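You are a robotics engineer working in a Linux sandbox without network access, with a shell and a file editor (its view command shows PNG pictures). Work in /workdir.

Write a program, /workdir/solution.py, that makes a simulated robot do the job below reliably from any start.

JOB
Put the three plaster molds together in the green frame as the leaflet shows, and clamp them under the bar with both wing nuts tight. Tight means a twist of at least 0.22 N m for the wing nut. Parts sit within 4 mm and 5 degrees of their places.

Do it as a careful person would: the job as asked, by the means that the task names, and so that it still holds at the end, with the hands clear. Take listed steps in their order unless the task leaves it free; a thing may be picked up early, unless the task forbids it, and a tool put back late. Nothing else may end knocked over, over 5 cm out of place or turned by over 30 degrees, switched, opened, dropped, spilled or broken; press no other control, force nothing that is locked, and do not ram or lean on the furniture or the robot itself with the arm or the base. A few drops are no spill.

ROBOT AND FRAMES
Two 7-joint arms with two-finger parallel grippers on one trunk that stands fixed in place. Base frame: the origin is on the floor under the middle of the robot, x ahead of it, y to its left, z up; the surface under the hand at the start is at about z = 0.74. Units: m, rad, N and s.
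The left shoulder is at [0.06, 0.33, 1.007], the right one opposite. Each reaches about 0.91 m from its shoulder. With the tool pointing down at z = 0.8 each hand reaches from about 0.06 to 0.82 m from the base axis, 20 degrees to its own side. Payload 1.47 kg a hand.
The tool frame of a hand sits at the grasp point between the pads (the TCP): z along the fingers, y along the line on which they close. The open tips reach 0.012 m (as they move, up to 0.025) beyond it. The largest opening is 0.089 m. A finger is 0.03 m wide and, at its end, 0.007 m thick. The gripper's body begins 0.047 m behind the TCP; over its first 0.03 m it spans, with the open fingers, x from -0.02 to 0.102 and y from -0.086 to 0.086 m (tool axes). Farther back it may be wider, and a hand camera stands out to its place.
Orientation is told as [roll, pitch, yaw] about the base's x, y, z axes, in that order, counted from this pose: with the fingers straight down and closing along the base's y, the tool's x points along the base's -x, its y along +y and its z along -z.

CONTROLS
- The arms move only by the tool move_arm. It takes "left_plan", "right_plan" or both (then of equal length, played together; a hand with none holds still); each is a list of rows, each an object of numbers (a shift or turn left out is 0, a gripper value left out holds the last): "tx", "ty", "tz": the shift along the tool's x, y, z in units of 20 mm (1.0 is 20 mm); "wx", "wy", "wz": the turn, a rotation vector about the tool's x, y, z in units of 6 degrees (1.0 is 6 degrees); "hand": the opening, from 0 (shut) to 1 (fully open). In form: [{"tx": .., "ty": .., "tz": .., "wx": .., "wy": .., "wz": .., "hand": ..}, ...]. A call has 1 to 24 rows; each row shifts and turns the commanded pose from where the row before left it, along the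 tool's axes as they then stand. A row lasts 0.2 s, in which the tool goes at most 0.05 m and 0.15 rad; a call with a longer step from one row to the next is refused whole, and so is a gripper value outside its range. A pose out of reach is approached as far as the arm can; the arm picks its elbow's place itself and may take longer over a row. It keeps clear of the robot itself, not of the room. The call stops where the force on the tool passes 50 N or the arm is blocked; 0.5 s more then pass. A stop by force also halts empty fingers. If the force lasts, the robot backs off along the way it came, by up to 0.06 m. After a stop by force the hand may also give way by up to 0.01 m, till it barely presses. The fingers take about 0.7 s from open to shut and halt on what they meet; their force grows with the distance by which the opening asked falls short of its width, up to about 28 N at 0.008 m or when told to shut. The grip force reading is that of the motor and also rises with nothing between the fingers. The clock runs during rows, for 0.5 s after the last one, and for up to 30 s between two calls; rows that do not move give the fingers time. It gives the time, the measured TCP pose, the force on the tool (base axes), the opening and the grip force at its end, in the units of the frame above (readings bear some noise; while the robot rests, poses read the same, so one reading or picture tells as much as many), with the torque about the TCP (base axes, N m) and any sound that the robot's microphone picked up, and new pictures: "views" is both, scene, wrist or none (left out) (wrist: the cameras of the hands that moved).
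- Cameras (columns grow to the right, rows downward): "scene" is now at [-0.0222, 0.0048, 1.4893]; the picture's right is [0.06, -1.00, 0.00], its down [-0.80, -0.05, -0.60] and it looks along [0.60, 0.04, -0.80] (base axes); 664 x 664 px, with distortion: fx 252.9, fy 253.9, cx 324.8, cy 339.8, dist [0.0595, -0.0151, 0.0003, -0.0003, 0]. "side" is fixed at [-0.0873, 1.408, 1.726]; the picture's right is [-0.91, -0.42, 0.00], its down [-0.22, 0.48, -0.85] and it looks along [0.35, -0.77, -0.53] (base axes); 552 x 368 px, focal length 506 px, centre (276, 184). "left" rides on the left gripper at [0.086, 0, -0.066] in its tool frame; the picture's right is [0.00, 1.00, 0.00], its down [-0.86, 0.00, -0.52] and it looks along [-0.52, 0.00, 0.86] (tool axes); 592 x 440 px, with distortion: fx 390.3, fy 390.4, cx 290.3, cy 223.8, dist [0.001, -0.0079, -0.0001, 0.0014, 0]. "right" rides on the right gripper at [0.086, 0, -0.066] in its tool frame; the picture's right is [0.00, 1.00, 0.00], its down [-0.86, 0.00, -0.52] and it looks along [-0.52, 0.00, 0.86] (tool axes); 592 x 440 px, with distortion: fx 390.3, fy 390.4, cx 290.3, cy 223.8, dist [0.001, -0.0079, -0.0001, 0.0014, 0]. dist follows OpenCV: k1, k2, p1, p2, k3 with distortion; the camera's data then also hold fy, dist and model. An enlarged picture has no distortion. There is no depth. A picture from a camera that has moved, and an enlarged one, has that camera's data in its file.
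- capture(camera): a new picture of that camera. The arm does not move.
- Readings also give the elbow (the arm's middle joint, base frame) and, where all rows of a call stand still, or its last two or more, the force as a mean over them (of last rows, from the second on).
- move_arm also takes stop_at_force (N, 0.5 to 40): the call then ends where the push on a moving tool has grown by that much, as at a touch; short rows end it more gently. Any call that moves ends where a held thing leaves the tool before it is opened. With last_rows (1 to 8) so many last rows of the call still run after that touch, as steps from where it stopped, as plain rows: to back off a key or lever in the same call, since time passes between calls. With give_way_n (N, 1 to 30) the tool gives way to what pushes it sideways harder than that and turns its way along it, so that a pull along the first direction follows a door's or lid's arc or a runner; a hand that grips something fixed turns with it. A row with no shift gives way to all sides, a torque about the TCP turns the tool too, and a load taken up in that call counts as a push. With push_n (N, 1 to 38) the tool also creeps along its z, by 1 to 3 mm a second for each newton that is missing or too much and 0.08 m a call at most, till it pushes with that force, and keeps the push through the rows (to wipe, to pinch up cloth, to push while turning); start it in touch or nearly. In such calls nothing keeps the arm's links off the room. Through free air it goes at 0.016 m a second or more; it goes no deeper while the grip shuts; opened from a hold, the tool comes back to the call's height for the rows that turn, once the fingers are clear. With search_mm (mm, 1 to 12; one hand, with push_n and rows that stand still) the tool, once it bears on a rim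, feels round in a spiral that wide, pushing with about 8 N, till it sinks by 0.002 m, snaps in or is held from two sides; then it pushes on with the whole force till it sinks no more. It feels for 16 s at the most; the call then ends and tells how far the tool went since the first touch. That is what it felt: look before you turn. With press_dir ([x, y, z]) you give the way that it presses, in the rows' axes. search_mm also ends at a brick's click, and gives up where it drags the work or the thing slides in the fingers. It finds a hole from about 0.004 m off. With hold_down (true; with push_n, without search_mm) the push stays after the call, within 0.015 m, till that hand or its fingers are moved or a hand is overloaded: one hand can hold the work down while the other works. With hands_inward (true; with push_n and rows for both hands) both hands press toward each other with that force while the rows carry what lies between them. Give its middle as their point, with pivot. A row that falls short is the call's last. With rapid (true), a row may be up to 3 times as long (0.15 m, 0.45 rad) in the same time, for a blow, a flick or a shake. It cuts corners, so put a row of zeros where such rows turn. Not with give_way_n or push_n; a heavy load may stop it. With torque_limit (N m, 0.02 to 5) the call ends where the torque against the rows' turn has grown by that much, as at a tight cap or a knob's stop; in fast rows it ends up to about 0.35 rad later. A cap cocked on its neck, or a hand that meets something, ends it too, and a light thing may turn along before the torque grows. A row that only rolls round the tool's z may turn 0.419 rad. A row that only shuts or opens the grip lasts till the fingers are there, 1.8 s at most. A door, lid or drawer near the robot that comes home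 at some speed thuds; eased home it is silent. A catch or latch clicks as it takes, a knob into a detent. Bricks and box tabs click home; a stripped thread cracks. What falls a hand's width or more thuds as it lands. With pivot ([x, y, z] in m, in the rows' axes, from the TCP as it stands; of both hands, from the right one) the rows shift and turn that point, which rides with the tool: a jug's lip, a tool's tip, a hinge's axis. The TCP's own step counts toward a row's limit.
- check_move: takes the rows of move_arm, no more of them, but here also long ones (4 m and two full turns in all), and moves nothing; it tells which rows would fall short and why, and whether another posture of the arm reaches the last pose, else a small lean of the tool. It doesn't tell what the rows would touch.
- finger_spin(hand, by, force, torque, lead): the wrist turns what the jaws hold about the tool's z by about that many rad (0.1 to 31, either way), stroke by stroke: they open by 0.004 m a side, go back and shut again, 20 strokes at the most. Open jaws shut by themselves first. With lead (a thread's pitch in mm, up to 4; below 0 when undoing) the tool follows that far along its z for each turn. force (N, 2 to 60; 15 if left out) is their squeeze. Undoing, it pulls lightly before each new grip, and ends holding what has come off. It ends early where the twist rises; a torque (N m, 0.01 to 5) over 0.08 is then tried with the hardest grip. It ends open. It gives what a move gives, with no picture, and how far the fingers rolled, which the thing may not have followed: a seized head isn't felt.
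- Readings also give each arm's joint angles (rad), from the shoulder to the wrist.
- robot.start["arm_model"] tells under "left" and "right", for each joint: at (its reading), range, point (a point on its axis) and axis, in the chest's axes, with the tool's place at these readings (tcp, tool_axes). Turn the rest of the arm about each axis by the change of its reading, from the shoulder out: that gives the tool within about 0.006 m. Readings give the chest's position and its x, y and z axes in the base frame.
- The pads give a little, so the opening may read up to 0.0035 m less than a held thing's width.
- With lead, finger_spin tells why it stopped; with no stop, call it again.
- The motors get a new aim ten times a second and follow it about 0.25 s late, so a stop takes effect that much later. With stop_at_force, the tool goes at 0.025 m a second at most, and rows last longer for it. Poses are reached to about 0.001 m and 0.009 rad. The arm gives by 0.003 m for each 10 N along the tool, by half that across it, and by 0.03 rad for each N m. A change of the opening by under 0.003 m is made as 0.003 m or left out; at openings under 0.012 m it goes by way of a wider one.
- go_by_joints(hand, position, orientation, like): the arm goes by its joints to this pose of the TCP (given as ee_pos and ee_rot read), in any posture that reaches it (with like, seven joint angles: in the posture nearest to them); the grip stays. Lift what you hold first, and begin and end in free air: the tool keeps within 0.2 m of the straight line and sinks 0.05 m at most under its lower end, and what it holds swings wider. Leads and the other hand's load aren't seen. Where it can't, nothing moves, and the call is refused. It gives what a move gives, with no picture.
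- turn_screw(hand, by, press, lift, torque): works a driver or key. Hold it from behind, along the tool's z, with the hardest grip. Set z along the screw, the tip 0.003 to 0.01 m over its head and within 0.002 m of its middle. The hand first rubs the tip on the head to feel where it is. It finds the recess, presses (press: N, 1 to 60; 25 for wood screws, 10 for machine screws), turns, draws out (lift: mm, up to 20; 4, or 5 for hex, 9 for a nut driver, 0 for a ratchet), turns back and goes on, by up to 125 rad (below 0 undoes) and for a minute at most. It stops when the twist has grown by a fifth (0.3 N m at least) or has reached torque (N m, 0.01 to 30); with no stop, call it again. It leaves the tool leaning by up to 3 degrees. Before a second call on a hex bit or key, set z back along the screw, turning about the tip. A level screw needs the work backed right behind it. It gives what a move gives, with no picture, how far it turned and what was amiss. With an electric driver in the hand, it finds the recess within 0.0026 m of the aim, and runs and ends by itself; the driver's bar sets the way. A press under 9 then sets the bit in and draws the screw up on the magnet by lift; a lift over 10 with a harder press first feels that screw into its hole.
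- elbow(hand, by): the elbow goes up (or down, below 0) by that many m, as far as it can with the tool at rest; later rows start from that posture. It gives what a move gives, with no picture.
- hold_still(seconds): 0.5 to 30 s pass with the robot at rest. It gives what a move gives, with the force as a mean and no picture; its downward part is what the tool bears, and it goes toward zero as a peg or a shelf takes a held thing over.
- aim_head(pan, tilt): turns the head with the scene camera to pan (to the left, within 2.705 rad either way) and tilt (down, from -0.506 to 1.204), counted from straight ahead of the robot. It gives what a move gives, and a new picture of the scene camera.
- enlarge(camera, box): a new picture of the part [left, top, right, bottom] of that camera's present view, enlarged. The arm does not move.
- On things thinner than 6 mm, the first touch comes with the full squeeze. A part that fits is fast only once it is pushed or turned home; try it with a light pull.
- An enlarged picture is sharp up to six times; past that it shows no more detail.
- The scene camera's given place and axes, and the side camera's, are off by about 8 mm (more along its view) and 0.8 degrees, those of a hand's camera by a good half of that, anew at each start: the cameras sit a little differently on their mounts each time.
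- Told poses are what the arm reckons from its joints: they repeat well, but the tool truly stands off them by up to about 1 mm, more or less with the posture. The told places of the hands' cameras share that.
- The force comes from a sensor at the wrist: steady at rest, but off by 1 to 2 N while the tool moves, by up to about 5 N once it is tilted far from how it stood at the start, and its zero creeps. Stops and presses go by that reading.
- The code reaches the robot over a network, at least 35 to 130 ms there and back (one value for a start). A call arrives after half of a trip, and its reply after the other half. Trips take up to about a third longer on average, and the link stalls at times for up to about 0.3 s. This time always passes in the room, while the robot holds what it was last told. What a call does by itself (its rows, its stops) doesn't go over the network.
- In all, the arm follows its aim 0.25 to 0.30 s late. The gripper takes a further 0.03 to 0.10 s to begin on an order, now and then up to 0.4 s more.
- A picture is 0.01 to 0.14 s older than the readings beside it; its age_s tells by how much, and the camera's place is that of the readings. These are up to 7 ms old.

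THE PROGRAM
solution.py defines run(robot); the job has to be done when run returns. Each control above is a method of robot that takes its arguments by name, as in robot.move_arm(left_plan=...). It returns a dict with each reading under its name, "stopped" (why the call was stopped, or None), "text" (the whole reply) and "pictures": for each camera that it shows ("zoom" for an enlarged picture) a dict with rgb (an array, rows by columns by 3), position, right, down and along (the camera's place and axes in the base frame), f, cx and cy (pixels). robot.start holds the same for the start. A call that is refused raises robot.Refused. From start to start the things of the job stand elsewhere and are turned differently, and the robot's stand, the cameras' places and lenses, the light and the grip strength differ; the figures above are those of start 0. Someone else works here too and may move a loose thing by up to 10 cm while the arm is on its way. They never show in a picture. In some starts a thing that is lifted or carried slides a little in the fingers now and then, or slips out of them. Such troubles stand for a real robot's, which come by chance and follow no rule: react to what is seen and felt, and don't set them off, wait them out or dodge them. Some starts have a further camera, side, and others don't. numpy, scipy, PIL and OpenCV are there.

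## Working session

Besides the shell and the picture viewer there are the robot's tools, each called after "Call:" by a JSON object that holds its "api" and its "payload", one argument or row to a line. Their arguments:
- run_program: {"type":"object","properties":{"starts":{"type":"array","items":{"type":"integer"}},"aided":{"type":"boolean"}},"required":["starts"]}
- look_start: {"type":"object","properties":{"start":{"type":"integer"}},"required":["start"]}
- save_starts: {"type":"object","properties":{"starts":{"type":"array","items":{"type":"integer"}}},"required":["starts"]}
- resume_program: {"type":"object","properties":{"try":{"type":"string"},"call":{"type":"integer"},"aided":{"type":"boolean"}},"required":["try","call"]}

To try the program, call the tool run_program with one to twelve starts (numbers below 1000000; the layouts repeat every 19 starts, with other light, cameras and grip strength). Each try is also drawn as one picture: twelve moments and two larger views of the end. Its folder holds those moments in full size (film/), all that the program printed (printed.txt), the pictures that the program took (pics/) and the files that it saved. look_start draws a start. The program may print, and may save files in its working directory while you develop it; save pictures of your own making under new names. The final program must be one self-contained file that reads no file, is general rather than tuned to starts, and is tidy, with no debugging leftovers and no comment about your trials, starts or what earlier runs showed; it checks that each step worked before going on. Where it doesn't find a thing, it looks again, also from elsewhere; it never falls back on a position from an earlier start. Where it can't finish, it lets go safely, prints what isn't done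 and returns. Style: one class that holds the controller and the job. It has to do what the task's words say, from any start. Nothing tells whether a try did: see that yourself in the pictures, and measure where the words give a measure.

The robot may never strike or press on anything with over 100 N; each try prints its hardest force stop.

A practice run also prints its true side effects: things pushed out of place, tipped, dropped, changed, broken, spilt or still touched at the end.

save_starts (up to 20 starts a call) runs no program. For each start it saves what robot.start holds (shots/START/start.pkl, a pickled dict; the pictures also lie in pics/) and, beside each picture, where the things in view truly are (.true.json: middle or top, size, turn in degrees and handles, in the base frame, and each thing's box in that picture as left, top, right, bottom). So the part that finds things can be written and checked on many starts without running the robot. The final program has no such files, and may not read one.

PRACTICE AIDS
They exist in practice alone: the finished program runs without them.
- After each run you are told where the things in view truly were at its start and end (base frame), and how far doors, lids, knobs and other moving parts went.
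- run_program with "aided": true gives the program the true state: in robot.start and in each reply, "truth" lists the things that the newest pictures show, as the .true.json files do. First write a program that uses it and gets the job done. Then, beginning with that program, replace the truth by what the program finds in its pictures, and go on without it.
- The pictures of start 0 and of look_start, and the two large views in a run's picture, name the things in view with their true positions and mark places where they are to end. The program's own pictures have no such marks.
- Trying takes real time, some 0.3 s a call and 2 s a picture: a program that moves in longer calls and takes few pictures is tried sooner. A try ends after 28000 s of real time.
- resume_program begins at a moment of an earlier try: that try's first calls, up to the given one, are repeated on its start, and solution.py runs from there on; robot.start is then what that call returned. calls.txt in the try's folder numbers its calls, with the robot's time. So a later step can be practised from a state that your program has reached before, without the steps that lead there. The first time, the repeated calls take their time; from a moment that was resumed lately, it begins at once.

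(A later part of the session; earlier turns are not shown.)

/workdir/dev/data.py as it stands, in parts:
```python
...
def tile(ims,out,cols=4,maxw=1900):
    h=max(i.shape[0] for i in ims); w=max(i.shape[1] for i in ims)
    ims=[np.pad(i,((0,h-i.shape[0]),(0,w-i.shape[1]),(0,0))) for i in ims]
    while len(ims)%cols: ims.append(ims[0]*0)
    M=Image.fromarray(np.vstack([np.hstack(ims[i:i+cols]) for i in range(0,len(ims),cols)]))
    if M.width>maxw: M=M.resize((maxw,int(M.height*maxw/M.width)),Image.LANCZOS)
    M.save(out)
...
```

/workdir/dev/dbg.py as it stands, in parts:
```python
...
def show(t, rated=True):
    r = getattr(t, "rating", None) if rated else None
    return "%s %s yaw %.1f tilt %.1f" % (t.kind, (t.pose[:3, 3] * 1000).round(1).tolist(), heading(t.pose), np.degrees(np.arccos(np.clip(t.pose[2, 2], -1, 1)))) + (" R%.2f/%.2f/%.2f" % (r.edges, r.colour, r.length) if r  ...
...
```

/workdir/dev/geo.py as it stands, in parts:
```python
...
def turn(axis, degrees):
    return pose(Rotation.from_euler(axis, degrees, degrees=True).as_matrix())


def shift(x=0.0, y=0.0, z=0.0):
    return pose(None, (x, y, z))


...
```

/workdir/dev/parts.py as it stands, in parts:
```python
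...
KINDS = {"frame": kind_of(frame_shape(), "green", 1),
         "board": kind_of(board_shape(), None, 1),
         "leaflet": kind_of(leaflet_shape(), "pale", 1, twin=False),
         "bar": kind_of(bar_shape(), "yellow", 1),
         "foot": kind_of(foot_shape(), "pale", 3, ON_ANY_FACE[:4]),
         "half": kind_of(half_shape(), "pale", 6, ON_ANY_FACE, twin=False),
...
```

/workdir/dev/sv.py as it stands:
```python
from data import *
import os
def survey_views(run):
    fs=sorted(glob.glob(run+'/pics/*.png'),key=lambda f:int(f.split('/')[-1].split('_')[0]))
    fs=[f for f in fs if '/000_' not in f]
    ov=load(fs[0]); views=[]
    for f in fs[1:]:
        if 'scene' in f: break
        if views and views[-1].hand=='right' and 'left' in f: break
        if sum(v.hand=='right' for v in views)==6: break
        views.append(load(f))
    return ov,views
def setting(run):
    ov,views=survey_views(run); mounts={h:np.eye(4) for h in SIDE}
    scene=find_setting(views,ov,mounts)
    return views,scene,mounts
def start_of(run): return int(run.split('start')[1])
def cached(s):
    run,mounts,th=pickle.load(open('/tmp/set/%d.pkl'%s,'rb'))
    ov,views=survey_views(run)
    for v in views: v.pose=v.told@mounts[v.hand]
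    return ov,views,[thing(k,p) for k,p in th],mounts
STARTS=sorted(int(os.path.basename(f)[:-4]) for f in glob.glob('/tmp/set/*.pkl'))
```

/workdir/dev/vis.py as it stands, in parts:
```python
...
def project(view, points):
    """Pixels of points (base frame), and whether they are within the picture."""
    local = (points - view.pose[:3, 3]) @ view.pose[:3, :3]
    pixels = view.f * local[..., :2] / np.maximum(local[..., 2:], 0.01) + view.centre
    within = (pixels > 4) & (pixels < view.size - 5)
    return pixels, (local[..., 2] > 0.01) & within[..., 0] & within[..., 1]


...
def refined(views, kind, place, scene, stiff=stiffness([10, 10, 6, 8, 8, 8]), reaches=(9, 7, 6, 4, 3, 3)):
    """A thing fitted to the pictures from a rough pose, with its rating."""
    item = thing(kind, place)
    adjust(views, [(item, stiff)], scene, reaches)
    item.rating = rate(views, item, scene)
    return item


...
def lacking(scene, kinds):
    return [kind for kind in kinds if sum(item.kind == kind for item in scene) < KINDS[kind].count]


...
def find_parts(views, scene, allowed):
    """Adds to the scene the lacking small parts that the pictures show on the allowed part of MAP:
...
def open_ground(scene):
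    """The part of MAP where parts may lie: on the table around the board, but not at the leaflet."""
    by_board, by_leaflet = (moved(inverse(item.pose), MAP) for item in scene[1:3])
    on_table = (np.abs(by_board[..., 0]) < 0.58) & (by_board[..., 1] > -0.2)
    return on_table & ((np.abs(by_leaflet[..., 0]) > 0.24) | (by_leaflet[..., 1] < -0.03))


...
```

View /tmp/m2.png

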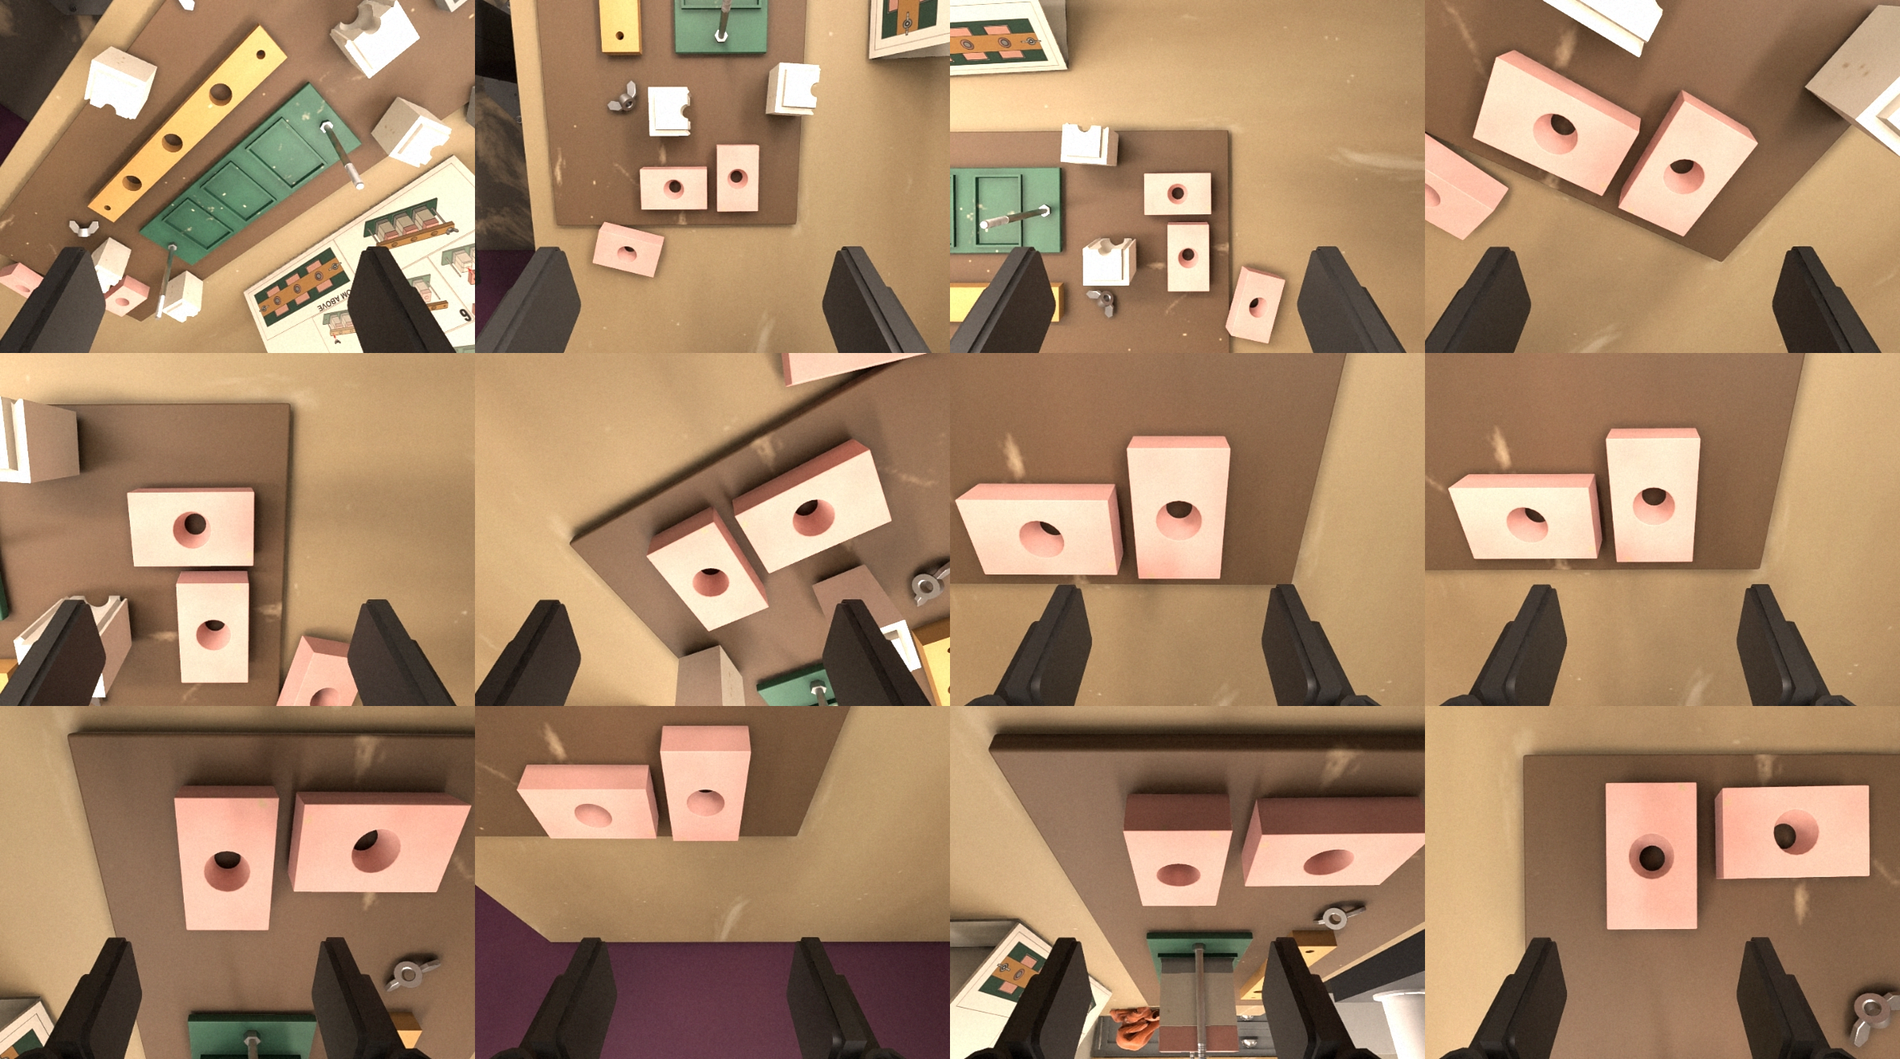

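```bash
cd /workdir/dev; cat > /tmp/c1.py <<'E'
from sv import *
run='/workdir/runs/044_start128'
views,sc,mounts=setting(run)
find_parts(views,sc,open_ground(sc))
for t in sc[3:]: print(show(t)[:60], getattr(t,'rating',None) and (round(t.rating.edges,2),round(t.rating.colour,2)))
print('lacking',lacking(sc,KINDS))
for p,yaw in (((0.5,-0.285,0.764),-90),((0.581,-0.272,0.764),0)):
    f=refined(views,'collar',shift(*p)@turn('z',yaw),sc[:4]); print(show(f)[:50],f.rating)
    for v in views:
        u,ok=project(v,np.array(p)+(0.015,0.018,0.012))
        if ok: print('   ',v.name[-14:],v.image[int(u[1]),int(u[0])].round(), {k:int(m[int(u[1]),int(u[0])]) for k,m in v.tints.items()})
ims=[]
for v in views[7:11]:
    ims+= [np.clip(v.image,0,255).astype(np.uint8), np.dstack([v.tints['pink'],v.tints['pale'],v.tints['yellow']])]
tile(ims,'/tmp/m2.png',4)
pickle.dump((run,mounts,[(t.kind,t.pose) for t in sc[:4]]),open('/tmp/set/128.pkl','wb'))
E
./py /tmp/c1.py; cat /tmp/a11.py
```

```text
bar    [440.22  52.04 761.29] yaw -90.1 up [-0. -0.  1.] til None
collar [ 434.38 -370.67  757.72] yaw 73.0 up [0.14 0.05 0.99 (np.float64(0.9), np.float64(0.52))
foot   [688.13 379.1  757.9 ] yaw 155.7 up [0.18 0.06 0.98]  (np.float64(0.8), np.float64(0.99))
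foot   [376.64 434.3  763.  ] yaw 88.7 up [ 0. -0.  1.] tilt (np.float64(0.76), np.float64(0.99))
foot   [500.75 387.31 763.  ] yaw 89.9 up [ 0. -0.  1.] tilt (np.float64(0.73), np.float64(1.0))
half   [ 640.19 -164.98  785.  ] yaw 86.2 up [ 0. -0.  1.] t (np.float64(0.81), np.float64(0.95))
half   [623.49 267.54 785.  ] yaw 113.1 up [ 0. -0.  1.] til (np.float64(0.89), np.float64(0.95))
half   [385.62 291.28 785.  ] yaw 108.9 up [0. 0. 1.] tilt 0 (np.float64(0.87), np.float64(0.97))
half   [ 500.02 -188.28  785.  ] yaw 89.8 up [ 0. -0.  1.] t (np.float64(0.76), np.float64(0.95))
half   [500.58 292.14 785.  ] yaw -90.1 up [-0. -0.  1.] til (np.float64(0.81), np.float64(0.97))
half   [352.8   80.83 785.  ] yaw 20.0 up [-0.  0.  1.] tilt (np.float64(0.78), np.float64(0.9))
lacking ['collar', 'nut']
collar [ 499.95 -283.36  763.14] yaw -90.0 up [0.  namespace(edges=np.float64(0.8953289506823956), colour=np.float64(0.3738754325259516), length=2.0375)
    /035_right.png [91. 79. 70.] {'green': 0, 'pink': 0, 'pale': 255, 'yellow': 0, 'orange': 0}
    /038_right.png [254. 231. 203.] {'green': 0, 'pink': 0, 'pale': 255, 'yellow': 0, 'orange': 0}
    /040_right.png [252. 244. 217.] {'green': 0, 'pink': 0, 'pale': 255, 'yellow': 0, 'orange': 0}
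    /043_right.png [252. 199. 175.] {'green': 0, 'pink': 177, 'pale': 77, 'yellow': 0, 'orange': 0}
    /048_right.png [253. 220. 195.] {'green': 0, 'pink': 0, 'pale': 255, 'yellow': 0, 'orange': 0}
collar [ 581.3  -270.35  763.38] yaw 0.3 up [0.02  namespace(edges=np.float64(0.8780824821909066), colour=np.float64(0.3112171919378572), length=2.8625000000000003)
    /035_right.png [254. 234. 206.] {'green': 0, 'pink': 0, 'pale': 255, 'yellow': 0, 'orange': 0}
    /038_right.png [255. 229. 200.] {'green': 0, 'pink': 0, 'pale': 255, 'yellow': 0, 'orange': 0}
    /040_right.png [253. 243. 215.] {'green': 0, 'pink': 0, 'pale': 255, 'yellow': 0, 'orange': 0}
    /043_right.png [254. 212. 184.] {'green': 0, 'pink': 0, 'pale': 255, 'yellow': 0, 'orange': 0}
    /048_right.png [254. 225. 198.] {'green': 0, 'pink': 0, 'pale': 255, 'yellow': 0, 'orange': 0}
from sv import *
for s in STARTS[int(sys.argv[1])::2]:
    run=pickle.load(open('/tmp/set/%d.pkl'%s,'rb'))[0]
    t0=time.time()
    views,scene,mounts=setting(run)
    find_parts(views,scene,open_ground(scene))
    loose=[(i,RESTING) for i in scene if i.kind in ('foot','half','collar')]
    adjust(views,loose+[(scene[0],FLAT)],scene,(5,4,3),0.5,mounts)
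    parts=scene[3:]
    for i in parts: settle(views,i,scene)
    R=[rate(views,i,scene).edges for i in parts]
    T=truth(s); bad=[]
    for i in parts:
        d=min([np.linalg.norm(t[1]-i.pose[:3,3]) for t in T if t[0]==i.kind]+[9])
        if d>0.005: bad.append('%s@%s'%(i.kind,(i.pose[:3,3]*1000).round()))
    fr=[t for t in T if t[0]=='frame'][0][1]
    print('%3d lack %s bad %s doubt %s med %.2f frame %s board %s %ds'%(s,lacking(scene,KINDS),bad,[(i.kind,round(float(r),2)) for i,r in zip(parts,R) if r<0.53],np.median(R),((scene[0].pose[:2,3]-fr[:2])*1000).round(1),((scene[1].pose[:2,3]-fr[:2]+(0.06,0))*1000).round(),time.time()-t0),flush=True)
```

View /tmp/m2.png

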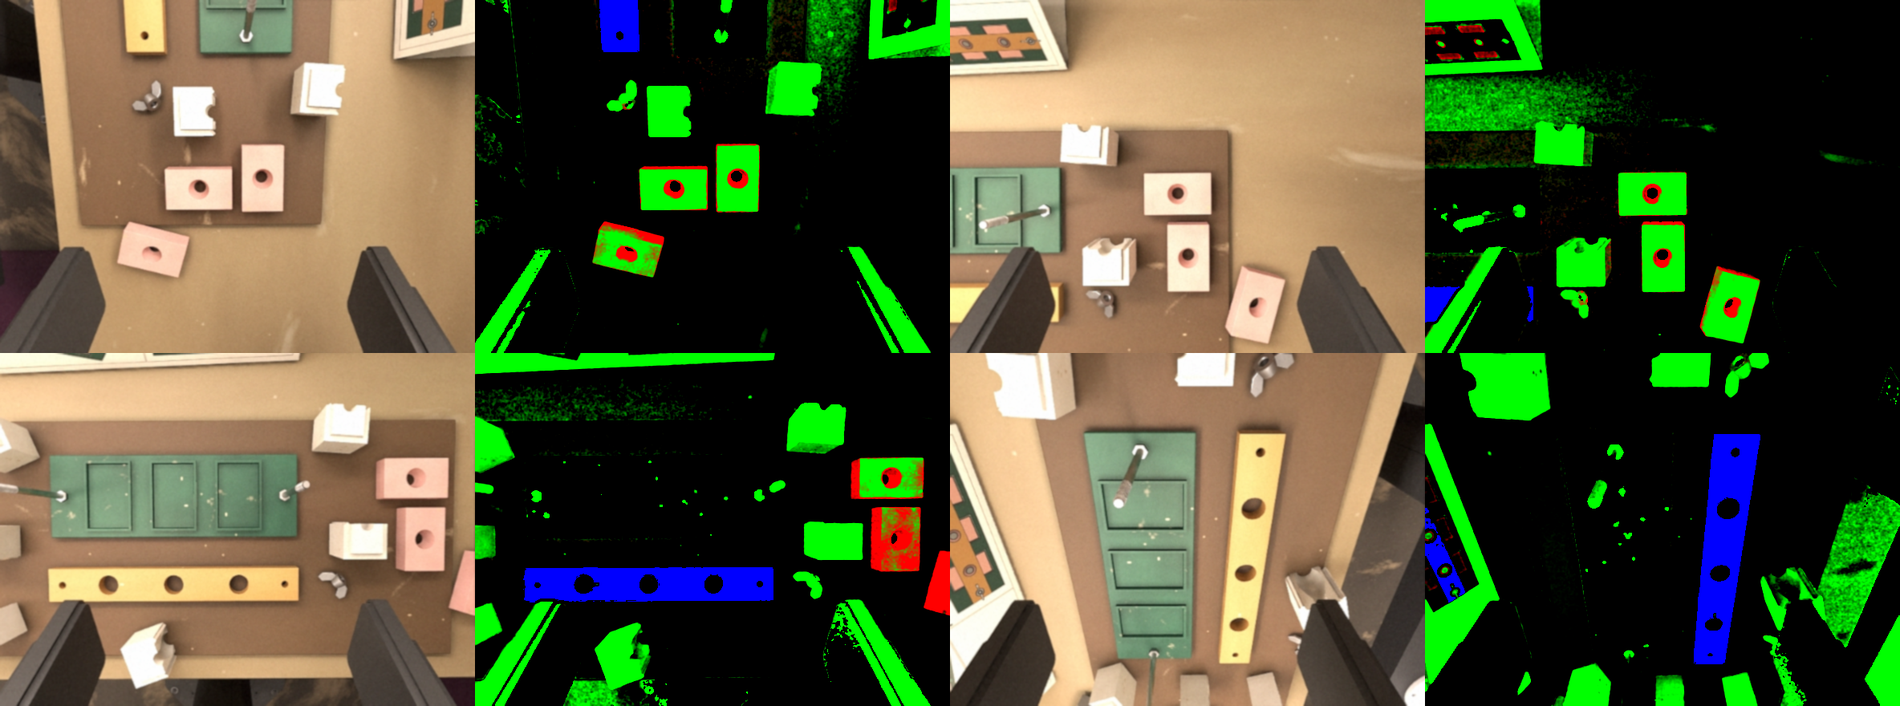

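```bash
cd /workdir/dev; cmp ../solution.py final_backup_3.py && echo same; wc -l ../solution.py; grep -n "tints_of\|is_convincing\|pale\|pink" vis.py job.py parts.py plan.py | head -60; cat /tmp/c1.py; cat /tmp/a11.py; cat sv.py
```

```text
same
2223 ../solution.py
vis.py:24:def tints_of(image):
vis.py:32:    pink = np.clip((red - 0.45 * yellow - 0.04) / 0.06, 0, 1)
vis.py:34:    maps = {"green": (red < -0.27) & (yellow > -0.35), "pink": cool * pink,
vis.py:35:            "pale": np.maximum(cool, white) * (1 - pink) * (red > -0.3),
vis.py:51:    return Record(image=image, tints=tints_of(image), f=f, centre=lens[:2, 2] - 0.5, hand=hand,
vis.py:349:def is_convincing(item, least):
vis.py:418:            if item and is_convincing(item, least) and is_vacant(item, scene):
vis.py:466:    pale = colour_map(views, "pale", TABLE, []).astype(np.float32)
vis.py:473:        scores = sample(pale, cells) @ weights
vis.py:522:        if other and is_convincing(other, 0.62) and is_vacant(other, others):
vis.py:572:            better = other and is_convincing(other, fit.rating.edges + 0.04) and is_vacant(other, others)
job.py:252:                    self.scene += [fit] if is_convincing(fit, 0.56) and is_vacant(fit, self.scene) else []
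parts.py:103:         "leaflet": kind_of(leaflet_shape(), "pale", 1, twin=False),
parts.py:105:         "foot": kind_of(foot_shape(), "pale", 3, ON_ANY_FACE[:4]),
parts.py:106:         "half": kind_of(half_shape(), "pale", 6, ON_ANY_FACE, twin=False),
parts.py:107:         "collar": kind_of(collar_shape(), "pink", 3, ON_ANY_FACE[:4]),
parts.py:108:         "nut": kind_of(nut_shape(), "pale", 2, ((0, 0), (119, 0), (97.5, 11.5), (97.5, -11.5), (180, 0)), 4)}
from sv import *
run='/workdir/runs/044_start128'
views,sc,mounts=setting(run)
find_parts(views,sc,open_ground(sc))
for t in sc[3:]: print(show(t)[:60], getattr(t,'rating',None) and (round(t.rating.edges,2),round(t.rating.colour,2)))
print('lacking',lacking(sc,KINDS))
for p,yaw in (((0.5,-0.285,0.764),-90),((0.581,-0.272,0.764),0)):
    f=refined(views,'collar',shift(*p)@turn('z',yaw),sc[:4]); print(show(f)[:50],f.rating)
    for v in views:
        u,ok=project(v,np.array(p)+(0.015,0.018,0.012))
        if ok: print('   ',v.name[-14:],v.image[int(u[1]),int(u[0])].round(), {k:int(m[int(u[1]),int(u[0])]) for k,m in v.tints.items()})
ims=[]
for v in views[7:11]:
    ims+= [np.clip(v.image,0,255).astype(np.uint8), np.dstack([v.tints['pink'],v.tints['pale'],v.tints['yellow']])]
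tile(ims,'/tmp/m2.png',4)
pickle.dump((run,mounts,[(t.kind,t.pose) for t in sc[:4]]),open('/tmp/set/128.pkl','wb'))
from sv import *
for s in STARTS[int(sys.argv[1])::2]:
    run=pickle.load(open('/tmp/set/%d.pkl'%s,'rb'))[0]
    t0=time.time()
    views,scene,mounts=setting(run)
    find_parts(views,scene,open_ground(scene))
    loose=[(i,RESTING) for i in scene if i.kind in ('foot','half','collar')]
    adjust(views,loose+[(scene[0],FLAT)],scene,(5,4,3),0.5,mounts)
    parts=scene[3:]
    for i in parts: settle(views,i,scene)
    R=[rate(views,i,scene).edges for i in parts]
    T=truth(s); bad=[]
    for i in parts:
        d=min([np.linalg.norm(t[1]-i.pose[:3,3]) for t in T if t[0]==i.kind]+[9])
        if d>0.005: bad.append('%s@%s'%(i.kind,(i.pose[:3,3]*1000).round()))
    fr=[t for t in T if t[0]=='frame'][0][1]
    print('%3d lack %s bad %s doubt %s med %.2f frame %s board %s %ds'%(s,lacking(scene,KINDS),bad,[(i.kind,round(float(r),2)) for i,r in zip(parts,R) if r<0.53],np.median(R),((scene[0].pose[:2,3]-fr[:2])*1000).round(1),((scene[1].pose[:2,3]-fr[:2]+(0.06,0))*1000).round(),time.time()-t0),flush=True)
from data import *
import os
def survey_views(run):
    fs=sorted(glob.glob(run+'/pics/*.png'),key=lambda f:int(f.split('/')[-1].split('_')[0]))
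    fs=[f for f in fs if '/000_' not in f]
    ov=load(fs[0]); views=[]
    for f in fs[1:]:
        if 'scene' in f: break
        if views and views[-1].hand=='right' and 'left' in f: break
        if sum(v.hand=='right' for v in views)==6: break
        views.append(load(f))
    return ov,views
def setting(run):
    ov,views=survey_views(run); mounts={h:np.eye(4) for h in SIDE}
    scene=find_setting(views,ov,mounts)
    return views,scene,mounts
def start_of(run): return int(run.split('start')[1])
def cached(s):
    run,mounts,th=pickle.load(open('/tmp/set/%d.pkl'%s,'rb'))
    ov,views=survey_views(run)
    for v in views: v.pose=v.told@mounts[v.hand]
    return ov,views,[thing(k,p) for k,p in th],mounts
STARTS=sorted(int(os.path.basename(f)[:-4]) for f in glob.glob('/tmp/set/*.pkl'))
```

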